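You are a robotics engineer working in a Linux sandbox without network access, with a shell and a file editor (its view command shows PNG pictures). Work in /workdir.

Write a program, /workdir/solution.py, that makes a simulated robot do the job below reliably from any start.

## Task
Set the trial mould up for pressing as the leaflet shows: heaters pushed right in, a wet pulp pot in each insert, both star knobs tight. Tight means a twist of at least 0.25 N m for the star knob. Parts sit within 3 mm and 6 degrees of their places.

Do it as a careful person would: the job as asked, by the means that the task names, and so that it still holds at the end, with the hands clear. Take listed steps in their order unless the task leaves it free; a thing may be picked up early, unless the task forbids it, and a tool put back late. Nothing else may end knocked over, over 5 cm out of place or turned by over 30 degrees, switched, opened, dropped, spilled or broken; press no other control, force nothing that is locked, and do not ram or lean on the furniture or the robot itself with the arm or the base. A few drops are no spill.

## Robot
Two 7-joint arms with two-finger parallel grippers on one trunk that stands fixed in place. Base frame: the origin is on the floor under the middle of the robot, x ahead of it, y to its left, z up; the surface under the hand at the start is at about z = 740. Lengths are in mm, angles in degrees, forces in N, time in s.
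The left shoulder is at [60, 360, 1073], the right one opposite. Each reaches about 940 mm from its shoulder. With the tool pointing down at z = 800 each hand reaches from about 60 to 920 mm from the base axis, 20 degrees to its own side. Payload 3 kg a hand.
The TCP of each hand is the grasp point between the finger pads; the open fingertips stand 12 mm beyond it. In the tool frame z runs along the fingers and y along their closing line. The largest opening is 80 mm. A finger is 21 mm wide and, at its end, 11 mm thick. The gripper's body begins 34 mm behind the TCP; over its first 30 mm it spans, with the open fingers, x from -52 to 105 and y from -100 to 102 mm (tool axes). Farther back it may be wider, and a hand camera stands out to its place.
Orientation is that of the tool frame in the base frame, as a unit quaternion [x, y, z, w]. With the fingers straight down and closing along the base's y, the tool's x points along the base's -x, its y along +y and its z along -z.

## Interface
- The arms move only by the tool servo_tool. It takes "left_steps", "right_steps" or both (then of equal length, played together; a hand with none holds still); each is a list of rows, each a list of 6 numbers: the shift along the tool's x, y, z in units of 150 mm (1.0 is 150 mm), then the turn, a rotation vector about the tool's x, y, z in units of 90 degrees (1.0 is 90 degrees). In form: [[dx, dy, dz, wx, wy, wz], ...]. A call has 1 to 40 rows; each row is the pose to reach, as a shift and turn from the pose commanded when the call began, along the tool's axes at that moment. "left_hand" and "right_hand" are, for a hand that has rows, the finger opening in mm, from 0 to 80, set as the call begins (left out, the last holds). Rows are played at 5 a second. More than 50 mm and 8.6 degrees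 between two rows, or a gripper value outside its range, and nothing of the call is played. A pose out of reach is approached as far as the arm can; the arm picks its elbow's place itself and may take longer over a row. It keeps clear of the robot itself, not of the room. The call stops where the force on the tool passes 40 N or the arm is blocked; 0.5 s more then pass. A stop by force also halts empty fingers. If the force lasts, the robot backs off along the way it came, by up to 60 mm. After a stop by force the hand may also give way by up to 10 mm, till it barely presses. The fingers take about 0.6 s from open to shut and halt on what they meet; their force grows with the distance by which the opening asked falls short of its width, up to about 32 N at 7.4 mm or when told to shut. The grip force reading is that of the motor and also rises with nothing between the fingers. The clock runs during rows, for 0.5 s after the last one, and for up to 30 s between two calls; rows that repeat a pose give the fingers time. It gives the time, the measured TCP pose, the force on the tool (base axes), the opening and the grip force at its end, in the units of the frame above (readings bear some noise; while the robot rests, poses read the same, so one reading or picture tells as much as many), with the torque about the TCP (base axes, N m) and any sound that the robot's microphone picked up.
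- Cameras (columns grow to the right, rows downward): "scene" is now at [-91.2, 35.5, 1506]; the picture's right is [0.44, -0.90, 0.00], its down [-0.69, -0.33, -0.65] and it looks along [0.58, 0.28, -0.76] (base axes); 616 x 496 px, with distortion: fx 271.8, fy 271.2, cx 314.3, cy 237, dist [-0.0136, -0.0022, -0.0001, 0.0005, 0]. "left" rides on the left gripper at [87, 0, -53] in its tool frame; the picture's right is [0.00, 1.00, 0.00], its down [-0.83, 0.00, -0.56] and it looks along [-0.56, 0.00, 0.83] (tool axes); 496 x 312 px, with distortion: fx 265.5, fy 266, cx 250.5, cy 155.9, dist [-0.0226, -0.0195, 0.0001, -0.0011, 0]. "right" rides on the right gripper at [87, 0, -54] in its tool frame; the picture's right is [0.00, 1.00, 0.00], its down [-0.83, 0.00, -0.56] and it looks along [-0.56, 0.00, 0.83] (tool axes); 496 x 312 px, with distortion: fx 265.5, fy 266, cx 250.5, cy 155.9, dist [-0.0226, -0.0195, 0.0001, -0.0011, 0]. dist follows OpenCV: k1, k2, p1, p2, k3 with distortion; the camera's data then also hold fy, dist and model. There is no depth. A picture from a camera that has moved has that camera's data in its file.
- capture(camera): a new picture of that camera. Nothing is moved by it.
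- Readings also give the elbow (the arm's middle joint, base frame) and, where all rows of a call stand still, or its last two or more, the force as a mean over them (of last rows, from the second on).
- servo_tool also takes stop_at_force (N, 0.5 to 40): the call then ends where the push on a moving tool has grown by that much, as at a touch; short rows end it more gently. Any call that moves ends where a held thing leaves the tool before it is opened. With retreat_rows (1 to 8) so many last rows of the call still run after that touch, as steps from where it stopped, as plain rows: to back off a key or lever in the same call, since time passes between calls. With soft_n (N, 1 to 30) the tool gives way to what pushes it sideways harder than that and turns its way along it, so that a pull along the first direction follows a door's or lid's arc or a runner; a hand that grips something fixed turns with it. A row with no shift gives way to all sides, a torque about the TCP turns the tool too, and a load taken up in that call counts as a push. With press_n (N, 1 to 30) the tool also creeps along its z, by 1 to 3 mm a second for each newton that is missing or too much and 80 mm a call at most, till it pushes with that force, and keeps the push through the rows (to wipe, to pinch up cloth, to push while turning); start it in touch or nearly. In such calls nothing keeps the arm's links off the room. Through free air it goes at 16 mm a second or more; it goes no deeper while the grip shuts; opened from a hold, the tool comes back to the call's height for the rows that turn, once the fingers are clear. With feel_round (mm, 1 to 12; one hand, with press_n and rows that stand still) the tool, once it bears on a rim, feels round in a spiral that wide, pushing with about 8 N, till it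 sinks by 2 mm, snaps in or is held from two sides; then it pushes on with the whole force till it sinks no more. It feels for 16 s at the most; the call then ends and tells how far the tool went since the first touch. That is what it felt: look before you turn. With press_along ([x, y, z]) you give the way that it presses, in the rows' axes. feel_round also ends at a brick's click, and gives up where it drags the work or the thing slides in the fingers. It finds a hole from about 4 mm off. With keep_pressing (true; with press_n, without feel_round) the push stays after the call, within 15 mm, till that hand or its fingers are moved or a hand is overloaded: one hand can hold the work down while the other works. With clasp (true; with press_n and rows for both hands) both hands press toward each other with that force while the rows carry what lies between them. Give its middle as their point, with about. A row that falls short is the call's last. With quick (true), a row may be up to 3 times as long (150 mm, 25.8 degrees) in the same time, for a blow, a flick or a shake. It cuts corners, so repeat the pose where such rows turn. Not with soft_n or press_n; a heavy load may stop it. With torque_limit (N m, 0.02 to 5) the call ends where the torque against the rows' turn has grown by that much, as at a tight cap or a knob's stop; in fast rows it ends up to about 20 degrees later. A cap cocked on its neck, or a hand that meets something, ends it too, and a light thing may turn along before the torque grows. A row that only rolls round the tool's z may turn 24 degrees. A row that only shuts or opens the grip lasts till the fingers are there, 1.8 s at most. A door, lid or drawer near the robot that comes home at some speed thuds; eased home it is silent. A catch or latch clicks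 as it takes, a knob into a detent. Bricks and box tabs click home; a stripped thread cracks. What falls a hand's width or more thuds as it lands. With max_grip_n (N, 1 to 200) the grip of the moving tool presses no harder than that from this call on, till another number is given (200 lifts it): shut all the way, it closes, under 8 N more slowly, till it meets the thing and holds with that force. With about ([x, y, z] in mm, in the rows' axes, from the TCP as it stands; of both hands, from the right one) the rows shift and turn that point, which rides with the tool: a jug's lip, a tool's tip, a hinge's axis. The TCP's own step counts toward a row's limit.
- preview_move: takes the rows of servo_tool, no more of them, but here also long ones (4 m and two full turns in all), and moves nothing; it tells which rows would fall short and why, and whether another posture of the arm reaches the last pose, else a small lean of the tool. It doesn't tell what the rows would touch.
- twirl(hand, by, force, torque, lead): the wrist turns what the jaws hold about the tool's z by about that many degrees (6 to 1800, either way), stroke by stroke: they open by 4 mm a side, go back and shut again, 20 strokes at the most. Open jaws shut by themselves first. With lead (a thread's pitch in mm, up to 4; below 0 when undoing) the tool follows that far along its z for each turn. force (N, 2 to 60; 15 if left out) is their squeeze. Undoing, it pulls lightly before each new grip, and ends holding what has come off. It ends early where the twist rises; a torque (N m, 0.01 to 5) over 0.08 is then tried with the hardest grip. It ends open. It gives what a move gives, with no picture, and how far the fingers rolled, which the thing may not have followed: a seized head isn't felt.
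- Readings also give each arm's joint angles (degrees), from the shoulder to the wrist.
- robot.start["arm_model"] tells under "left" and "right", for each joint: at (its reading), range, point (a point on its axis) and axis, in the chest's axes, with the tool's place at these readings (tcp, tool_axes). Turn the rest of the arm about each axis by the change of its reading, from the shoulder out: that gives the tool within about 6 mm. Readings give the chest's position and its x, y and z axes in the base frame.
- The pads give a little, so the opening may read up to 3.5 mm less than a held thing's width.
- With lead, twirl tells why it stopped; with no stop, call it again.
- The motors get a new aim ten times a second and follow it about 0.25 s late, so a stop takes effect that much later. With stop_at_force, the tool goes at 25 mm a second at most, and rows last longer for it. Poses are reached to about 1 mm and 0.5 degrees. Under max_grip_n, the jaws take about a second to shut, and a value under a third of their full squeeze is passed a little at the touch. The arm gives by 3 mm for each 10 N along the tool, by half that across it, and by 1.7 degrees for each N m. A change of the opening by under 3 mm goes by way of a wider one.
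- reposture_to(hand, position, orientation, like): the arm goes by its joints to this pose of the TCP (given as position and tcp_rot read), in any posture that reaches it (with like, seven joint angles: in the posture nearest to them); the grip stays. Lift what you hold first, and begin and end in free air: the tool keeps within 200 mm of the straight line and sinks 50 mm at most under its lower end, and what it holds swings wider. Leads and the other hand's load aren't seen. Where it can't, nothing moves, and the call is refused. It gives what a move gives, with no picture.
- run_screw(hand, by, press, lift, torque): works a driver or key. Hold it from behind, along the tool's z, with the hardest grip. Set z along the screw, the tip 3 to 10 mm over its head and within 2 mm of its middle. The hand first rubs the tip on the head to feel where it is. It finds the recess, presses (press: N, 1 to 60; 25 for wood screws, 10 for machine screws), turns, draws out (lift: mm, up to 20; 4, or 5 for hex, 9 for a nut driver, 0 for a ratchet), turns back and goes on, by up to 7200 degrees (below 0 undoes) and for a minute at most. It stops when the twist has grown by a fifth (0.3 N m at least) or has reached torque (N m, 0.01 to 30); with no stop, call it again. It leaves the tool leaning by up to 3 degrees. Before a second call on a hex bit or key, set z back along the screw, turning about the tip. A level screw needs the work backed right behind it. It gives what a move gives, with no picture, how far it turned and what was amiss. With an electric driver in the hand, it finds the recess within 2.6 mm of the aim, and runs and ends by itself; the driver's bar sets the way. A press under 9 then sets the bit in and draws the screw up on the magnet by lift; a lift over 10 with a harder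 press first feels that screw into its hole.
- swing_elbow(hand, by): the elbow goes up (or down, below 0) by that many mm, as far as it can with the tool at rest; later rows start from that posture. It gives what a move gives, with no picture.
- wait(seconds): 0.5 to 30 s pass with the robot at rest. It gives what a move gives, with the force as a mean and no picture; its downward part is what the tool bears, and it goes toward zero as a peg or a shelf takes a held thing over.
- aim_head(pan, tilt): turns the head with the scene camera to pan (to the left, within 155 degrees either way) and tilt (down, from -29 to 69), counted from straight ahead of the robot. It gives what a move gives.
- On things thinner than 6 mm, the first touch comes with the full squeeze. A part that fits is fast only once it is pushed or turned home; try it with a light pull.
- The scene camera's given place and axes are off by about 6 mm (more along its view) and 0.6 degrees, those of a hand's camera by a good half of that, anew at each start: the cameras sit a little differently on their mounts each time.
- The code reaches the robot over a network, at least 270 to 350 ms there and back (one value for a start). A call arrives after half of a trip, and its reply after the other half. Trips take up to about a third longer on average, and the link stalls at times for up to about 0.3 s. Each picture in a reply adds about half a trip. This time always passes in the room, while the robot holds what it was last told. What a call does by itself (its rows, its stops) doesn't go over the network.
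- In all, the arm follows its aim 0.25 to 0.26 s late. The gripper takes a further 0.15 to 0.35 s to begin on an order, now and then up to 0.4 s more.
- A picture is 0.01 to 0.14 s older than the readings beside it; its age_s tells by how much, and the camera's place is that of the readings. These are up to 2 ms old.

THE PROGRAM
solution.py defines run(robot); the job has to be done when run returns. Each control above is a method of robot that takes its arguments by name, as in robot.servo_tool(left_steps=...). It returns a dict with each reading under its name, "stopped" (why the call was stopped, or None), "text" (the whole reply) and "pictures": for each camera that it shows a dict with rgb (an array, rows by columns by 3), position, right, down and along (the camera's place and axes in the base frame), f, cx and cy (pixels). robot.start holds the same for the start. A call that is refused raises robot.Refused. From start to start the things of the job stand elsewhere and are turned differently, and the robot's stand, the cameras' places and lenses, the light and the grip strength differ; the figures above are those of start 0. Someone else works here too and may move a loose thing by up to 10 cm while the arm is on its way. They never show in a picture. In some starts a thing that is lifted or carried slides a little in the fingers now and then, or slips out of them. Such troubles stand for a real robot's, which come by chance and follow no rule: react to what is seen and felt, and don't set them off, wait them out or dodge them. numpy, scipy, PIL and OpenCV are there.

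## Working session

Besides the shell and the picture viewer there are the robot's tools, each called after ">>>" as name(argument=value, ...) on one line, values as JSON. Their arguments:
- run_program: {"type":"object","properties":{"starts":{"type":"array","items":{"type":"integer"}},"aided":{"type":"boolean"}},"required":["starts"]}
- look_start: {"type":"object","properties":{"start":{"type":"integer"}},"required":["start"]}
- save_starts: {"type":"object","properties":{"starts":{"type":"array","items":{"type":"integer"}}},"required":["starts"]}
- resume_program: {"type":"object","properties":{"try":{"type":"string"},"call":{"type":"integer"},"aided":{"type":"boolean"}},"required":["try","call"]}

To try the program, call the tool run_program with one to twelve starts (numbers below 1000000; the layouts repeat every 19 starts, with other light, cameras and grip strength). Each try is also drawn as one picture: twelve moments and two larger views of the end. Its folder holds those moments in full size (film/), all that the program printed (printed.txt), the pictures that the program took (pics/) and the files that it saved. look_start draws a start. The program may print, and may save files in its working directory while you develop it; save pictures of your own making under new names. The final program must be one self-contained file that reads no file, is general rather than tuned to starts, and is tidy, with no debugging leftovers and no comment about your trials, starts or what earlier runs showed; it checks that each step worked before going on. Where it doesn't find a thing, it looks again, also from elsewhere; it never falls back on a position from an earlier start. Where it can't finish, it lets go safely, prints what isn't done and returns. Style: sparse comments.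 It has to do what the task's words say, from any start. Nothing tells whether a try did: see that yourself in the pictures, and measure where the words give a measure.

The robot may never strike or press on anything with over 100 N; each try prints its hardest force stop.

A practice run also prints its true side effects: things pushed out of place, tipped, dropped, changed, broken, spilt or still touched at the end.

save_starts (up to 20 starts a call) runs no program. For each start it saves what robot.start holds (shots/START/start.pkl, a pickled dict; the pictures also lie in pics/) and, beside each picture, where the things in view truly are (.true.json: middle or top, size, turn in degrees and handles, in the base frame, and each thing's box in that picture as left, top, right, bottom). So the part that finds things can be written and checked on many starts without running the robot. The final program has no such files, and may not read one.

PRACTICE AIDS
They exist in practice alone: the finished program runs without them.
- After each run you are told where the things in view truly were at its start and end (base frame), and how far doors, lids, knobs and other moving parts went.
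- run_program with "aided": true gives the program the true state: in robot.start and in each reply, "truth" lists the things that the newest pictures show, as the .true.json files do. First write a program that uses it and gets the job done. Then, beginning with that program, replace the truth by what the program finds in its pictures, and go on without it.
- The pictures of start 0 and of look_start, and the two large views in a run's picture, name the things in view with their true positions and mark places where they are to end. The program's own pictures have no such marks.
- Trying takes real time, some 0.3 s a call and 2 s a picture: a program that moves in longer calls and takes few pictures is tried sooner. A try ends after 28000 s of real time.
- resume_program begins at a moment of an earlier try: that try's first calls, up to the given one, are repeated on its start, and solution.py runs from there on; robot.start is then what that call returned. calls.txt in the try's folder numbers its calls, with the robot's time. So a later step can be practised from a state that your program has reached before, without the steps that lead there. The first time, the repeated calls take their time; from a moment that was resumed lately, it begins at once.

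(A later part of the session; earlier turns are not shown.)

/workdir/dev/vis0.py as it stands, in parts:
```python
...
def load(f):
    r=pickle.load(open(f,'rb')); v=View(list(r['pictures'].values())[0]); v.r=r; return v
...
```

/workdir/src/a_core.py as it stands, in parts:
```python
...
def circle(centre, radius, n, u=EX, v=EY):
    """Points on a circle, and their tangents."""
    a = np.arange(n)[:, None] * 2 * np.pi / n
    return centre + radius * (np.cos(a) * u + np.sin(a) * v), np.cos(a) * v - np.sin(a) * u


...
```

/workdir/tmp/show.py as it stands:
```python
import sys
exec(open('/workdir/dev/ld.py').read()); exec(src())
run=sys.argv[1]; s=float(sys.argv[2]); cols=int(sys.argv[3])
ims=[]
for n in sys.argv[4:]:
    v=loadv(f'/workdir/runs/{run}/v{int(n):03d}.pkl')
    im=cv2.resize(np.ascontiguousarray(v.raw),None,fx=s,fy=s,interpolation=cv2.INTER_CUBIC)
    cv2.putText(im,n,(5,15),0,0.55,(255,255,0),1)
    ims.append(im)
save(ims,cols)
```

```bash
cd /workdir && cat src/b_view.py src/c_calib.py; cat dev/ld.py dev/lg.py dev/st.py dev/show.py dev/build.py; grep -n "def camera_pose" -A8 old/src_023/f_arm.py; grep -n "def find_held" -A22 old/src_023/d_find.py
```

```text
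# ---------------------------------------------------------------- pictures

def edge_field(tone, blur):
    """Edge strength (0 to 1) and doubled gradient angle, as complex numbers."""
    down, across = np.gradient(cv2.GaussianBlur(tone, (0, 0), blur), axis=(0, 1))
    field = ((down + 1j * across) ** 2).sum(-1)
    return (field / (np.abs(field) + 0.03 ** 2)).astype(np.complex64)


class View:
    """A hand camera's picture, placed by the tool's pose and the camera's mount."""

    def __init__(self, picture, tcp, axes, opening, mount):
        self.rgb = cv2.GaussianBlur(picture["rgb"].astype(np.float32), (0, 0), 0.5)
        self.height, self.width = self.rgb.shape[:2]
        self.focal = vec(picture["f"], picture.get("fy", picture["f"]))
        self.middle = vec(picture["cx"], picture["cy"])
        self.dist = picture.get("dist", [0.0] * 5)
        self.tcp, self.tool, self.opening = tcp, axes, opening
        self.place(mount)

    def place(self, mount):
        self.eye = self.tcp + self.tool @ mount[0]
        self.axes = self.tool @ mount[1]
        self.clear = np.ones((self.height, self.width), np.uint8)
        for side in (-1, 1):
            for inner, outer, back, front in ((0, 16, -14, 13), (4, 29, -36, -8)):
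                box = corners((-11.5, side * (self.opening / 2 + inner - 1), back),
                              (11.5, side * (self.opening / 2 + outer), front))
                self.paint(self.clear, self.tcp + box @ self.tool.T)

    def set_tint(self, tint):
        """Lightness, and redness and blueness against green, all relative to the table."""
        red, green, blue = np.moveaxis(np.log(self.rgb + 6) - tint.astype(np.float32), -1, 0)
        self.tone = np.dstack([green, red - green, blue - green])
        self.fields = [np.dstack([f.real, f.imag]) for f in (edge_field(self.tone, blur) for blur in (0.7, 1.4))]

    def support(self, points, tangents):
        """How well the picture's edges run along a model's (1 at best), and the share in sight."""
        pixels = self.project(points)
        du, dv = (self.project(points + 0.2 * tangents) - pixels).T
        doubled = 2 * np.arctan2(du, dv)
        field = self.fields[norm(points[0] - self.eye) < 190]
        agreement = -(self.sample(field, pixels) * np.c_[np.cos(doubled), np.sin(doubled)]).sum(1)
        facing = tangents.any(1)
        seen = self.sees(points) & facing
        return agreement[seen].sum() / max(seen.sum(), 1), seen.sum() / max(facing.sum(), 1)

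    def paint(self, mask, solid, value=0):
        hull = cv2.convexHull(np.clip(self.project(solid), -2000, 2000).astype(np.int32))
        cv2.fillConvexPoly(mask, hull, value)

    def project(self, points):
        q = (points - self.eye) @ self.axes
        depth = np.maximum(q[..., 2], 1.0)
        x, y = q[..., 0] / depth, q[..., 1] / depth
        k1, k2, p1, p2, k3 = self.dist
        r2 = np.minimum(x * x + y * y, 1.6)
        gain = 1 + r2 * (k1 + r2 * (k2 + r2 * k3))
        u = x * gain + 2 * p1 * x * y + p2 * (r2 + 2 * x * x)
        v = y * gain + p1 * (r2 + 2 * y * y) + 2 * p2 * x * y
        return np.stack([u, v], -1) * self.focal + self.middle

    def ray(self, pixel):
        matrix = np.array([[self.focal[0], 0, self.middle[0]], [0, self.focal[1], self.middle[1]], [0, 0, 1]])
        x, y = cv2.undistortPoints(vec(*pixel).reshape(1, 1, 2), matrix, vec(*self.dist)).ravel()
        return self.axes @ vec(x, y, 1)

    def on_level(self, pixel, z):
        ray = self.ray(pixel)
        return self.eye + ray * (z - self.eye[2]) / min(ray[2], -1e-3)

    def sample(self, image, pixels, smooth=cv2.INTER_LINEAR):
        flat = pixels.ndim == 2
        grid = np.clip(pixels[None] if flat else pixels, -9, 2000).astype(np.float32)
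        out = cv2.remap(image, grid[..., 0], grid[..., 1], smooth, borderMode=cv2.BORDER_REPLICATE)
        return out[0] if flat else out

    def sees(self, points, mask=None):
        pixels = self.project(points)
        inside = (pixels > 2).all(-1) & (pixels < (self.width - 3, self.height - 3)).all(-1)
        return inside & (self.sample(self.clear if mask is None else mask, pixels, cv2.INTER_NEAREST) > 0)

    def colour(self, points):
        return self.sample(self.rgb, self.project(points))

    def edges(self, points, tangents, reach):
        """The picture's edges within `reach` pixels of model edges: places, normals, validity."""
        pixels = self.project(points)
        along = self.project(points + 0.2 * tangents) - pixels
        along /= np.linalg.norm(along, axis=1, keepdims=True) + 1e-9
        normal = np.c_[-along[:, 1], along[:, 0]]
        offsets = np.arange(-reach - 1, reach + 1.01, 0.25)
        line = pixels[:, None] + offsets[:, None] * normal[:, None]
        profile = sum(self.sample(self.rgb, line + k * along[:, None], cv2.INTER_CUBIC) for k in (-0.7, 0, 0.7)) / 3
        slope = np.linalg.norm(profile[:, 4:] - profile[:, :-4], axis=2)
        offsets = offsets[2:-2]
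        peaks = (slope[:, 1:-1] >= slope[:, :-2]) & (slope[:, 1:-1] > slope[:, 2:])
        score = slope[:, 1:-1] * peaks * np.exp(-0.5 * (offsets[1:-1] / reach) ** 2)
        rows, best = np.arange(len(points)), score.argmax(1) + 1
        before, peak, after = slope[rows, best - 1], slope[rows, best], slope[rows, best + 1]
        shift = offsets[best] + 0.125 * (before - after) / np.minimum(before - 2 * peak + after, -1e-6)
        return pixels + shift[:, None] * normal, normal, score.max(1) > 5


def fit_edges(views, model, guess, spread, reaches=(4, 2, 1.5), masks=None):
    """Moves a model's edges onto the pictures' edges.

    model(view, parameters) gives points and tangents (zero where hidden); spread is the guess's uncertainty.
    Returns the parameters, the share of the visible edges that fit, and their number."""
    guess = vec(*guess)
    best, share, count = guess, 0.0, 0
    for reach in reaches:
        matches, visible = [], 0
        for i, view in enumerate(views):
            points, tangents = model(view, best)
            found, normal, valid = view.edges(points, tangents, reach)
            seen = view.sees(points, masks and masks[i]) & tangents.any(1)
            visible += seen.sum()
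            matches.append((view, valid & seen, found[valid & seen], normal[valid & seen]))
        if sum(len(m[2]) for m in matches) < 6:
            return best, 0.0, 0

        def misfit(p):
            return np.concatenate([((view.project(model(view, p)[0][used]) - found) * normal).sum(1)
                                   for view, used, found, normal in matches])

        def cost(p):
            error, scale = misfit(p), 0.3 * reach
            robust = np.sign(error) * scale * np.sqrt(np.log1p((error / scale) ** 2))
            return np.r_[robust, (p - guess) / spread]

        best = guess + least_squares(lambda d: cost(guess + d), best - guess, max_nfev=15).x
        count = int((np.abs(misfit(best)) < 1.0).sum())
        share = count / visible
    return best, share, count


def table_tint(views):
    points = Grid(vec(560, 250, TABLE), (180, 420), 8).points
    tones = np.log(np.vstack([view.colour(points)[view.sees(points)] for view in views]) + 6)
    return np.median(tones - tones[:, 1:2], axis=0) + np.median(tones[:, 1])


COLOURS = {
    "table": lambda light, red, blue: (abs(red + blue) < 0.10) & (abs(red - blue) < 0.08),
    "brass": lambda light, red, blue: (red - blue > 0.33) & (blue < -0.14) | (light > 0.55) & (blue < -0.06) & (red > -0.05),
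    "pulp": lambda light, red, blue: (abs(red - 0.17) < 0.07) & (abs(blue) < 0.045) & (light > -0.4),
    "blue": lambda light, red, blue: (blue > 0.2) & (blue - red > 0.3),
    "green": lambda light, red, blue: (red < -0.17) & (blue < -0.12),
    "red": lambda light, red, blue: (red > 0.33) & (blue > -0.1),
    "pale": lambda light, red, blue: (abs(red - 0.13) < 0.09) & (abs(blue - 0.08) < 0.1) & (red + blue > 0.11) & (light > -0.35),
    "steel": lambda light, red, blue: (abs(red - 0.11) < 0.09) & (blue > 0.03) & (blue < 0.2) & (red - blue < 0.07),
    "black": lambda light, red, blue: (light < -0.2) & (red + blue > 0.07) & (abs(red - blue) < 0.25),
}


def coloured(tone, colour):
    return COLOURS[colour](*np.moveaxis(tone, -1, 0))


class Grid:
    """Level raster, with x along its rows and y along its columns."""

    def __init__(self, centre, half, step):
        self.step = step
        x, y = (c + np.arange(-h, h + 1e-6, step) for c, h in zip(centre, np.broadcast_to(half, 2)))
        self.points = np.stack(np.broadcast_arrays(x[:, None], y[None], centre[2]), -1).astype(float)

    def total(self, field, offsets, weights=None):
        """At each cell, the weighted sum of a field over a pattern of offsets."""
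        cells = np.rint(offsets[:, :2] / self.step).astype(int)
        rim = np.abs(cells).max()
        padded = np.pad(field, rim)
        rows, columns = field.shape
        out = np.zeros_like(field)
        for k, (i, j) in enumerate(cells + rim):
            part = padded[i:i + rows, j:j + columns]
            out += part if weights is None else part * weights[k]
        return out

    def peaks(self, score, least, apart):
        size = 2 * int(apart / self.step) + 1
        cells = np.argwhere((score >= least) & (score == ndimage.maximum_filter(score, size)))
        return sorted(map(tuple, cells), key=lambda cell: -score[cell])


class Level:
    """A picture laid out on a level plane, where patterns of edges and colours are sought."""

    def __init__(self, view, grid):
        self.grid = grid
        self.seen = view.sees(grid.points).astype(np.float32)
        self.tone = view.sample(view.tone, view.project(grid.points))
        self.edge = self.seen * edge_field(self.tone, 0.9)

    def blank(self, view, solid):
        """Leaves out what a known solid covers."""
        mask = np.ones_like(view.clear)
        view.paint(mask, solid)
        outside = view.sees(self.grid.points, mask)
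        self.seen *= outside
        self.edge *= outside

    def edge_score(self, points, tangents):
        """How well edges run along the pattern (1 at best), and the share of it in sight."""
        weights = (-(tangents[:, 0] - 1j * tangents[:, 1]) ** 2).astype(np.complex64)
        seen = self.grid.total(self.seen, points)
        return self.grid.total(self.edge, points, weights).real / np.maximum(seen, 1), seen / len(points)

    def colour_score(self, points, colour):
        hits = self.grid.total(coloured(self.tone, colour) * self.seen, points)
        return hits / np.maximum(self.grid.total(self.seen, points), 1)


NOMINAL_MOUNT = (vec(86.6, 0, -53.5), turn(-34.3 * EY) @ np.c_[EY, -EX, EZ])
PAD_FACE, PAD_TIP, PAD_BACK, PAD_OUTER, FINGER_OUTER = 9.0, 10.5, -4.7, 9.4, 14.4


def finger_edges(opening, extra):
    edges = []
    for side in (-1, 1):
        def point(out, z):
            return PAD_FACE, side * (opening / 2 + extra + out), z
        edges += [segment(point(PAD_OUTER, PAD_BACK + 3), point(PAD_OUTER, PAD_TIP - 2), 8),
                  segment(point(FINGER_OUTER, PAD_BACK + 3), point(FINGER_OUTER, PAD_TIP - 2), 5),
                  segment(point(2.5, PAD_TIP), point(PAD_OUTER - 1, PAD_TIP), 7),
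                  segment(point(6.5, PAD_BACK), point(PAD_OUTER - 1, PAD_BACK), 3)]
    return join(edges)


def rough_camera_shift(views):
    """Slides a pattern of dark pads and light fingers over the pictures."""
    y, z = np.meshgrid(np.arange(-80, 80.1, 0.5), np.arange(-22, 32.1, 0.5))
    plane = np.stack([np.full_like(y, PAD_FACE), y, z], -1)
    sums = [cv2.integral(np.log(view.colour(view.tcp + plane @ view.tool.T).mean(-1) + 10)) for view in views]
    dy, dz = np.meshgrid(np.arange(-11, 11.1, 0.5), np.arange(-13, 13.1, 0.5))

    def contrast(table, opening, stretch):
        def mean(y0, y1, z0, z1):
            a, b = (np.rint((v + dy + 80) * 2).astype(int) for v in np.sort((opening / 2 + vec(y0, y1)) * stretch))
            c, d = (np.rint((v + dz + 22) * 2).astype(int) for v in (z0, z1))
            return (table[d, b] - table[d, a] - table[c, b] + table[c, a]) / ((b - a) * (d - c))
        low, high = PAD_BACK, PAD_TIP
        return (2 * (mean(10, 14, low + 1, high - 1) - mean(6, 9.5, low + 1, high - 1))
                + mean(7, 9.5, low - 3, low - 0.5) - mean(7, 9.5, low + 0.5, low + 3)
                + np.maximum(mean(2, 9, high + 0.5, high + 3) - mean(2, 9, high - 3, high - 0.5), 0))

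    scales = np.arange(0.88, 1.121, 0.01)
    scores = np.array([sum(contrast(table, view.opening, side * scale) for view, table in zip(views, sums)
                           for side in (-1, 1)) for scale in scales])
    k, row, column = np.unravel_index(scores.argmax(), scores.shape)
    pad = vec(PAD_FACE, 0, (PAD_TIP + PAD_BACK) / 2)
    return (pad - NOMINAL_MOUNT[0]) - (pad + vec(0, dy[row, column], dz[row, column]) - NOMINAL_MOUNT[0]) / scales[k]


def calibrate(views):
    """The camera's true mount, from the fingers in pictures placed with the nominal one."""
    place, axes = NOMINAL_MOUNT

    def model(view, p):
        points, tangents = finger_edges(view.opening, p[6])
        back = turn(p[3:6])
        return view.tcp + (place + (points - place - p[:3]) @ back) @ view.tool.T, tangents @ back @ view.tool.T

    p, share, _ = fit_edges(views, model, np.r_[rough_camera_shift(views), 0, 0, 0, 0],
                            vec(3, 3, 3, 0.3, 0.3, 0.3, 0.1), (3, 2, 1.5), [np.ones_like(v.clear) for v in views])
    DBG.log("calib", p, share)  #DBG
    return (place + p[:3], turn(p[3:6]) @ axes) if share > 0.6 else None


import pickle,sys,glob,time
def src(*n): return ''.join(open(f).read() for f in sorted(glob.glob('/workdir/src/*.py')) if not n or f.split('/')[-1][0] in n)
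class _D:
    def log(s,*a):
        if VERB: print(*a)
VERB=False
DBG=_D()
def loadv(f,mount=None,tint=None):
    d=pickle.load(open(f,'rb')); pic=dict(d['pic']); pic['rgb']=cv2.imdecode(np.frombuffer(pic['rgb'],np.uint8),1)[:,:,::-1]
    p,R=d['measured']; a,A=d['aim'][:2]; t=0.7 if d['anchored'] and norm(p-a)<4 else 1
    v=View(pic,a+t*(p-a),turn(t*rotvec(R@A.T))@A,d['width'],d['mount'] if mount is None else mount); v.d=d; v.truth=d['truth']; v.hand=d['hand']; v.raw=pic['rgb']; v.file=f
    if hasattr(v,'set_tint'): v.set_tint(d['tint'] if tint is None else tint)
    return v
def draw(v,P,s=3,col=(255,0,0),im=None):
    if im is None: im=cv2.resize(np.ascontiguousarray(v.raw),None,fx=s,fy=s,interpolation=cv2.INTER_CUBIC)
    for u in v.project(P): cv2.circle(im,tuple(np.round((np.clip(u,-99,999)+.5)*s*16-8).astype(int).tolist()),16,col,-1,cv2.LINE_AA,4)
    return im
def save(ims,cols=2,out='/workdir/tmp/m.png'):
    H=max(i.shape[0] for i in ims); W=max(i.shape[1] for i in ims); M=np.zeros(((len(ims)+cols-1)//cols*H,cols*W,3),np.uint8)
    for k,im in enumerate(ims): M[k//cols*H:k//cols*H+im.shape[0],k%cols*W:k%cols*W+im.shape[1]]=im
    cv2.imwrite(out,M[:,:,::-1])
def survey(run,n=12):
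    V=[loadv(f,NOMINAL_MOUNT) for f in sorted(glob.glob(f'/workdir/runs/{run}/v*.pkl'))[:n]]
    for h in('left','right'):
        W=[v for v in V if v.hand==h]; m=calibrate(W)
        for v in W: v.place(m)
        t=table_tint(W)
        for v in W: v.set_tint(t); v.mount=m; v.tint=t
    T=[]
    for v in V:
        for t in v.truth or []:
            if not any(t['name']==u['name'] and norm(vec(*t['centre'])-u['centre'])<6 for u in T): T.append(t)
    return V,T
def cached(run):
    import os
    f=f'/workdir/tmp/sv_{run}.pkl'
    if not os.path.exists(f): pickle.dump(survey(run),open(f,'wb'))
    return pickle.load(open(f,'rb'))
import sys,re
L=open(f'/workdir/runs/{sys.argv[1]}/log.txt').read().split('\n')
t0,t1=float(sys.argv[2]),float(sys.argv[3]); t=0
for l in L:
    m=re.match(r'  M ([\d.]+)',l)
    if m: t=float(m[1])
    if t0<=t<=t1 and 'survey<' not in l and not re.match(r'  P v\d+$',l) and not l.startswith(('plates','leaflet','calib')):
        l=l.replace('play<','').replace('move<','').replace('<complete','').replace("stopped in row","row").replace("the force on the tool changed by as much as was asked; the commanded pose","TOUCH")
        l=re.sub(r' r \[.*?\]','',l) if len(sys.argv)<5 else l
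        l=re.sub(r' T \[.*?\]','',l) if len(sys.argv)<5 else l
        l=re.sub(r'\((left|right) hand\)','',l); l=re.sub(r'\s+',' ',l).replace('[ ','[').replace(' ]',']')
        print(l[:230])
import sys,glob,re
for d in sorted(glob.glob(f'/workdir/runs/{sys.argv[1]}_*')):
    L=open(d+'/log.txt').read().split('\n')
    step=[l for l in L if l.startswith('STEP')][-1]
    print(d.split('/')[-1],step,[l[8:60] for l in L if l.startswith('SETBACK')])
import sys
exec(open('/workdir/dev/ld.py').read()); exec(src())
ims=[]
for a in sys.argv[3:]:
    r,n=a.split(':'); v=loadv(glob.glob(f'/workdir/runs/{r.split("_")[0]}_start{r.split("_")[1]}/v{int(n):03d}.pkl')[0])
    s=float(sys.argv[1]); im=cv2.resize(np.ascontiguousarray(v.raw),None,fx=s,fy=s,interpolation=cv2.INTER_CUBIC)
    cv2.putText(im,a,(5,15),0,0.55,(255,255,0),1); ims.append(im)
save(ims,int(sys.argv[2]))
import glob,sys,re
final='final' in sys.argv
text=''.join(open(f).read() for f in sorted(glob.glob('/workdir/src/*.py')))
extra=[a for a in sys.argv[1:] if a.endswith('.py')]
if final:
    text=''.join(l for l in text.splitlines(True) if '#DBG' not in l)
else:
    text+='\n'+open('/workdir/dev/dbg.py').read()+''.join(open(e).read() for e in extra)
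open('/workdir/solution.py','w').write(text.rstrip()+'\n')
compile(text,'solution.py','exec')
159:def camera_pose(eye, yaw, lean):
160-    return eye - tool_axes(yaw, lean) @ NOMINAL_MOUNT[0], yaw, lean
161-
162-
112:def find_held(view, part):
113-    """A round part in the fingers, where it may have slid from its expected place."""
114-    shifts = [view.tool @ vec(x, 0, z) for x in np.arange(-6, 6.1, 0.75) for z in np.arange(-4, 14.1, 0.75)]
115-    start = max(shifts, key=lambda shift: view.support(*rim_edges(part.kind, part.place + shift))[0] - 0.008 * norm(shift))
116-    place, share, _ = fit_edges([view], lambda _, p: rim_edges(part.kind, p), part.place + start, 1.0, (2.5, 1.5))
117-    return Part(part.kind, place, share)
118-
119-
120-def heater_frame(view, head, yaw):
121-    """Along a heater, across it as the camera sees it, and toward the camera."""
122-    axis = heading(yaw)
123-    side = np.cross(axis, view.eye - head)
124-    side /= norm(side)
125-    return axis, side, np.cross(side, axis)
126-
127-
128-def heater_edges(view, head, yaw, shaft=False):
129-    axis, side, front = heater_frame(view, head, yaw)
130-    lines = [(-3, 12, 8.8, 6)] + [(20, 78, 5, 12)] * shaft
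131-    edges = [segment(head + a * axis + sign * r * side, head + b * axis + sign * r * side, n)
132-             for a, b, r, n in lines for sign in (-1, 1)]
133-    angles = np.radians(np.linspace(-60, 60, 9))[:, None]
134-    for along in (-8.2, -4.6):
```

View /workdir/start0/pics/000_scene.png

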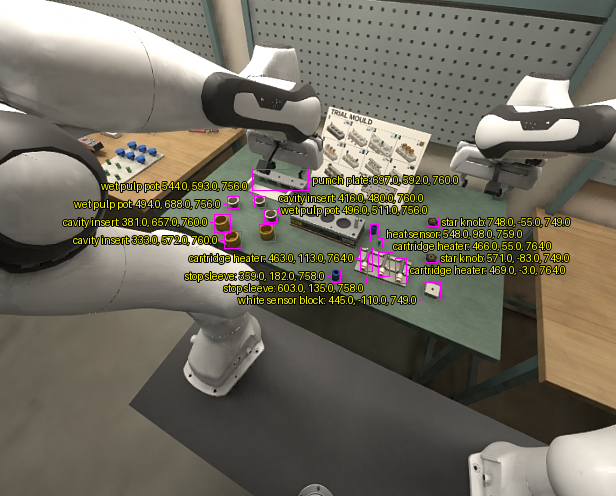

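```bash
cd /workdir && ls runs | tail -30; python3 - <<'E'
import pickle
L=pickle.load(open('tmp/layouts.pkl','rb'))
print(type(L), list(L.keys())[:20] if isinstance(L,dict) else len(L))
x=L[1]
for t in (x.values() if isinstance(x,dict) else x): print(t)
E
```

```text
019_start24
019_start25
019_start26
019_start28
019_start29
020_start19
020_start20
020_start21
020_start22
020_start23
020_start24
020_start25
020_start26
020_start27
020_start28
021_start19
021_start21
021_start22
021_start27
022_start19
022_start21
022_start27
023_start29
023_start30
023_start31
023_start32
023_start33
023_start35
023_start36
023_start37
<class 'dict'> [0, 1, 2, 3, 4, 5, 6, 7, 8, 9, 10, 11, 12, 13, 14, 15, 16, 17, 18]
{'name': 'cartridge heater', 'centre': [536.0, -7.0, 764.0], 'size': [18.0, 18.0, 96.0], 'yaw': -55.0, 'tilt': 90, 'foot_top_z': [754.0, 774.0], 'box': [361, 241, 381, 268]}
{'name': 'cavity insert', 'centre': [461.0, 432.0, 760.0], 'size': [52.0, 52.0, 40.0], 'yaw': -23.0, 'tilt': 0, 'foot_top_z': [740.0, 780.0], 'box': [208, 238, 228, 259]}
{'name': 'wet pulp pot', 'centre': [475.0, 312.0, 756.0], 'size': [48.0, 48.0, 32.0], 'yaw': -50.0, 'tilt': 0, 'foot_top_z': [740.0, 772.0], 'box': [250, 243, 266, 259]}
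{'name': 'cartridge heater', 'centre': [569.0, -55.0, 764.0], 'size': [18.0, 18.0, 96.0], 'yaw': -55.0, 'tilt': 90, 'foot_top_z': [754.0, 774.0], 'box': [378, 235, 399, 262]}
{'name': 'cavity insert', 'centre': [460.0, 507.0, 760.0], 'size': [52.0, 52.0, 40.0], 'yaw': -90.0, 'tilt': 0, 'foot_top_z': [740.0, 780.0], 'box': [184, 234, 205, 255]}
{'name': 'wet pulp pot', 'centre': [571.0, 420.0, 756.0], 'size': [48.0, 48.0, 32.0], 'yaw': -58.0, 'tilt': 0, 'foot_top_z': [740.0, 772.0], 'box': [227, 215, 243, 230]}
{'name': 'cartridge heater', 'centre': [603.0, -102.0, 764.0], 'size': [18.0, 18.0, 96.0], 'yaw': -55.0, 'tilt': 90, 'foot_top_z': [754.0, 774.0], 'box': [394, 230, 416, 255]}
{'name': 'cavity insert', 'centre': [431.0, 596.0, 760.0], 'size': [52.0, 52.0, 40.0], 'yaw': -33.0, 'tilt': 0, 'foot_top_z': [740.0, 780.0], 'box': [151, 236, 174, 258]}
{'name': 'wet pulp pot', 'centre': [552.0, 627.0, 756.0], 'size': [48.0, 48.0, 32.0], 'yaw': -67.0, 'tilt': 0, 'foot_top_z': [740.0, 772.0], 'box': [165, 210, 180, 224]}
{'name': 'heat sensor', 'centre': [432.0, 161.0, 759.0], 'size': [15.0, 15.0, 38.0], 'yaw': 98.0, 'tilt': 0, 'foot_top_z': [740.0, 778.0], 'box': [302, 267, 308, 277]}
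{'name': 'punch plate', 'centre': [630.0, 637.0, 758.0], 'size': [252.0, 48.0, 39.0], 'yaw': -82.0, 'tilt': 65, 'foot_top_z': [728.0, 788.0], 'box': [143, 193, 218, 212]}
{'name': 'stop sleeve', 'centre': [494.0, 167.0, 758.0], 'size': [25.0, 25.0, 36.0], 'yaw': 18.0, 'tilt': 0, 'foot_top_z': [740.0, 776.0], 'box': [304, 248, 313, 263]}
{'name': 'stop sleeve', 'centre': [741.0, -95.0, 758.0], 'size': [25.0, 25.0, 36.0], 'yaw': 96.0, 'tilt': 0, 'foot_top_z': [740.0, 776.0], 'box': [399, 205, 409, 218]}
{'name': 'star knob', 'centre': [574.0, -259.0, 749.0], 'size': [37.0, 37.0, 17.0], 'yaw': -144.0, 'tilt': 0, 'foot_top_z': [740.0, 757.0], 'box': [451, 255, 466, 267]}
{'name': 'star knob', 'centre': [827.0, -118.0, 749.0], 'size': [37.0, 37.0, 17.0], 'yaw': -69.0, 'tilt': 0, 'foot_top_z': [740.0, 757.0], 'box': [406, 192, 417, 202]}
{'name': 'mould base', 'centre': [605.0, 200.0, 794.0], 'size': [264.0, 108.0, 107.0], 'yaw': -90.0, 'tilt': 0, 'foot_top_z': [740.0, 847.0], 'box': [260, 200, 350, 251]}
{'name': 'white sensor block', 'centre': [495.0, -210.0, 749.0], 'size': [40.0, 40.0, 18.0], 'yaw': -90.0, 'tilt': 0, 'foot_top_z': [740.0, 758.0]}
{'name': 'white plate rest', 'centre': [683.0, 527.0, 758.0], 'size': [240.0, 52.0, 37.0], 'yaw': -87.0, 'tilt': 0, 'foot_top_z': [740.0, 777.0]}
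{'name': 'white heater cradle', 'centre': [571.0, -52.0, 752.0], 'size': [170.0, 100.0, 25.0], 'yaw': -55.0, 'tilt': 0, 'foot_top_z': [740.0, 765.0]}
```

```bash
cd /workdir && cat > tmp/lanes.py <<'E'
import pickle,numpy as np,cv2
L=pickle.load(open('tmp/layouts.pkl','rb'))
ims=[]
for k,T in L.items():
    b=[t for t in T if t['name']=='mould base'][0]; c=np.array(b['centre'][:2])
    im=np.full((330,400,3),255,np.uint8); s=0.55
    px=lambda p:(int(200-(p[1]-c[1])*s),int(120-(p[0]-c[0])*s))
    for t in T:
        p=np.array(t['centre'][:2]); sx,sy,sz=t['size']; a=np.radians(t['yaw'])
        col=(0,0,0)
        if 'white' in t['name']: col=(255,0,0)
        if t['name']=='cartridge heater': sx,sy=18,96; col=(0,0,255)
        if t['name'] in('mould base','punch plate','cartridge heater') or 'white' in t['name']:
            u=np.array([np.cos(a),np.sin(a)]); v=np.array([-u[1],u[0]])
            cv2.polylines(im,[np.array([px(p+i*sx/2*u+j*sy/2*v) for i,j in((1,1),(1,-1),(-1,-1),(-1,1))])],True,col,1)
        else: cv2.circle(im,px(p),int(sx/2*s),(0,128,0),1)
    for y in(-64,0,64):
        cv2.polylines(im,[np.array([px(c+(x,y+d)) for x,d in((-155,-23),(-155,23),(-54,23),(-54,-23))])],True,(0,160,255),1)
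    cv2.putText(im,f"{k} base {c[0]:.0f},{c[1]:.0f} y{b['yaw']:.0f}",(5,15),0,0.5,(0,0,0),1); cv2.rectangle(im,(0,0),(399,329),(128,128,128)); ims.append(im)
ims.append(ims[0]*0)
cv2.imwrite('tmp/m.png',np.vstack([np.hstack(ims[i:i+5]) for i in range(0,20,5)]))
E
python3 tmp/lanes.py
```

```text
(no output)
```

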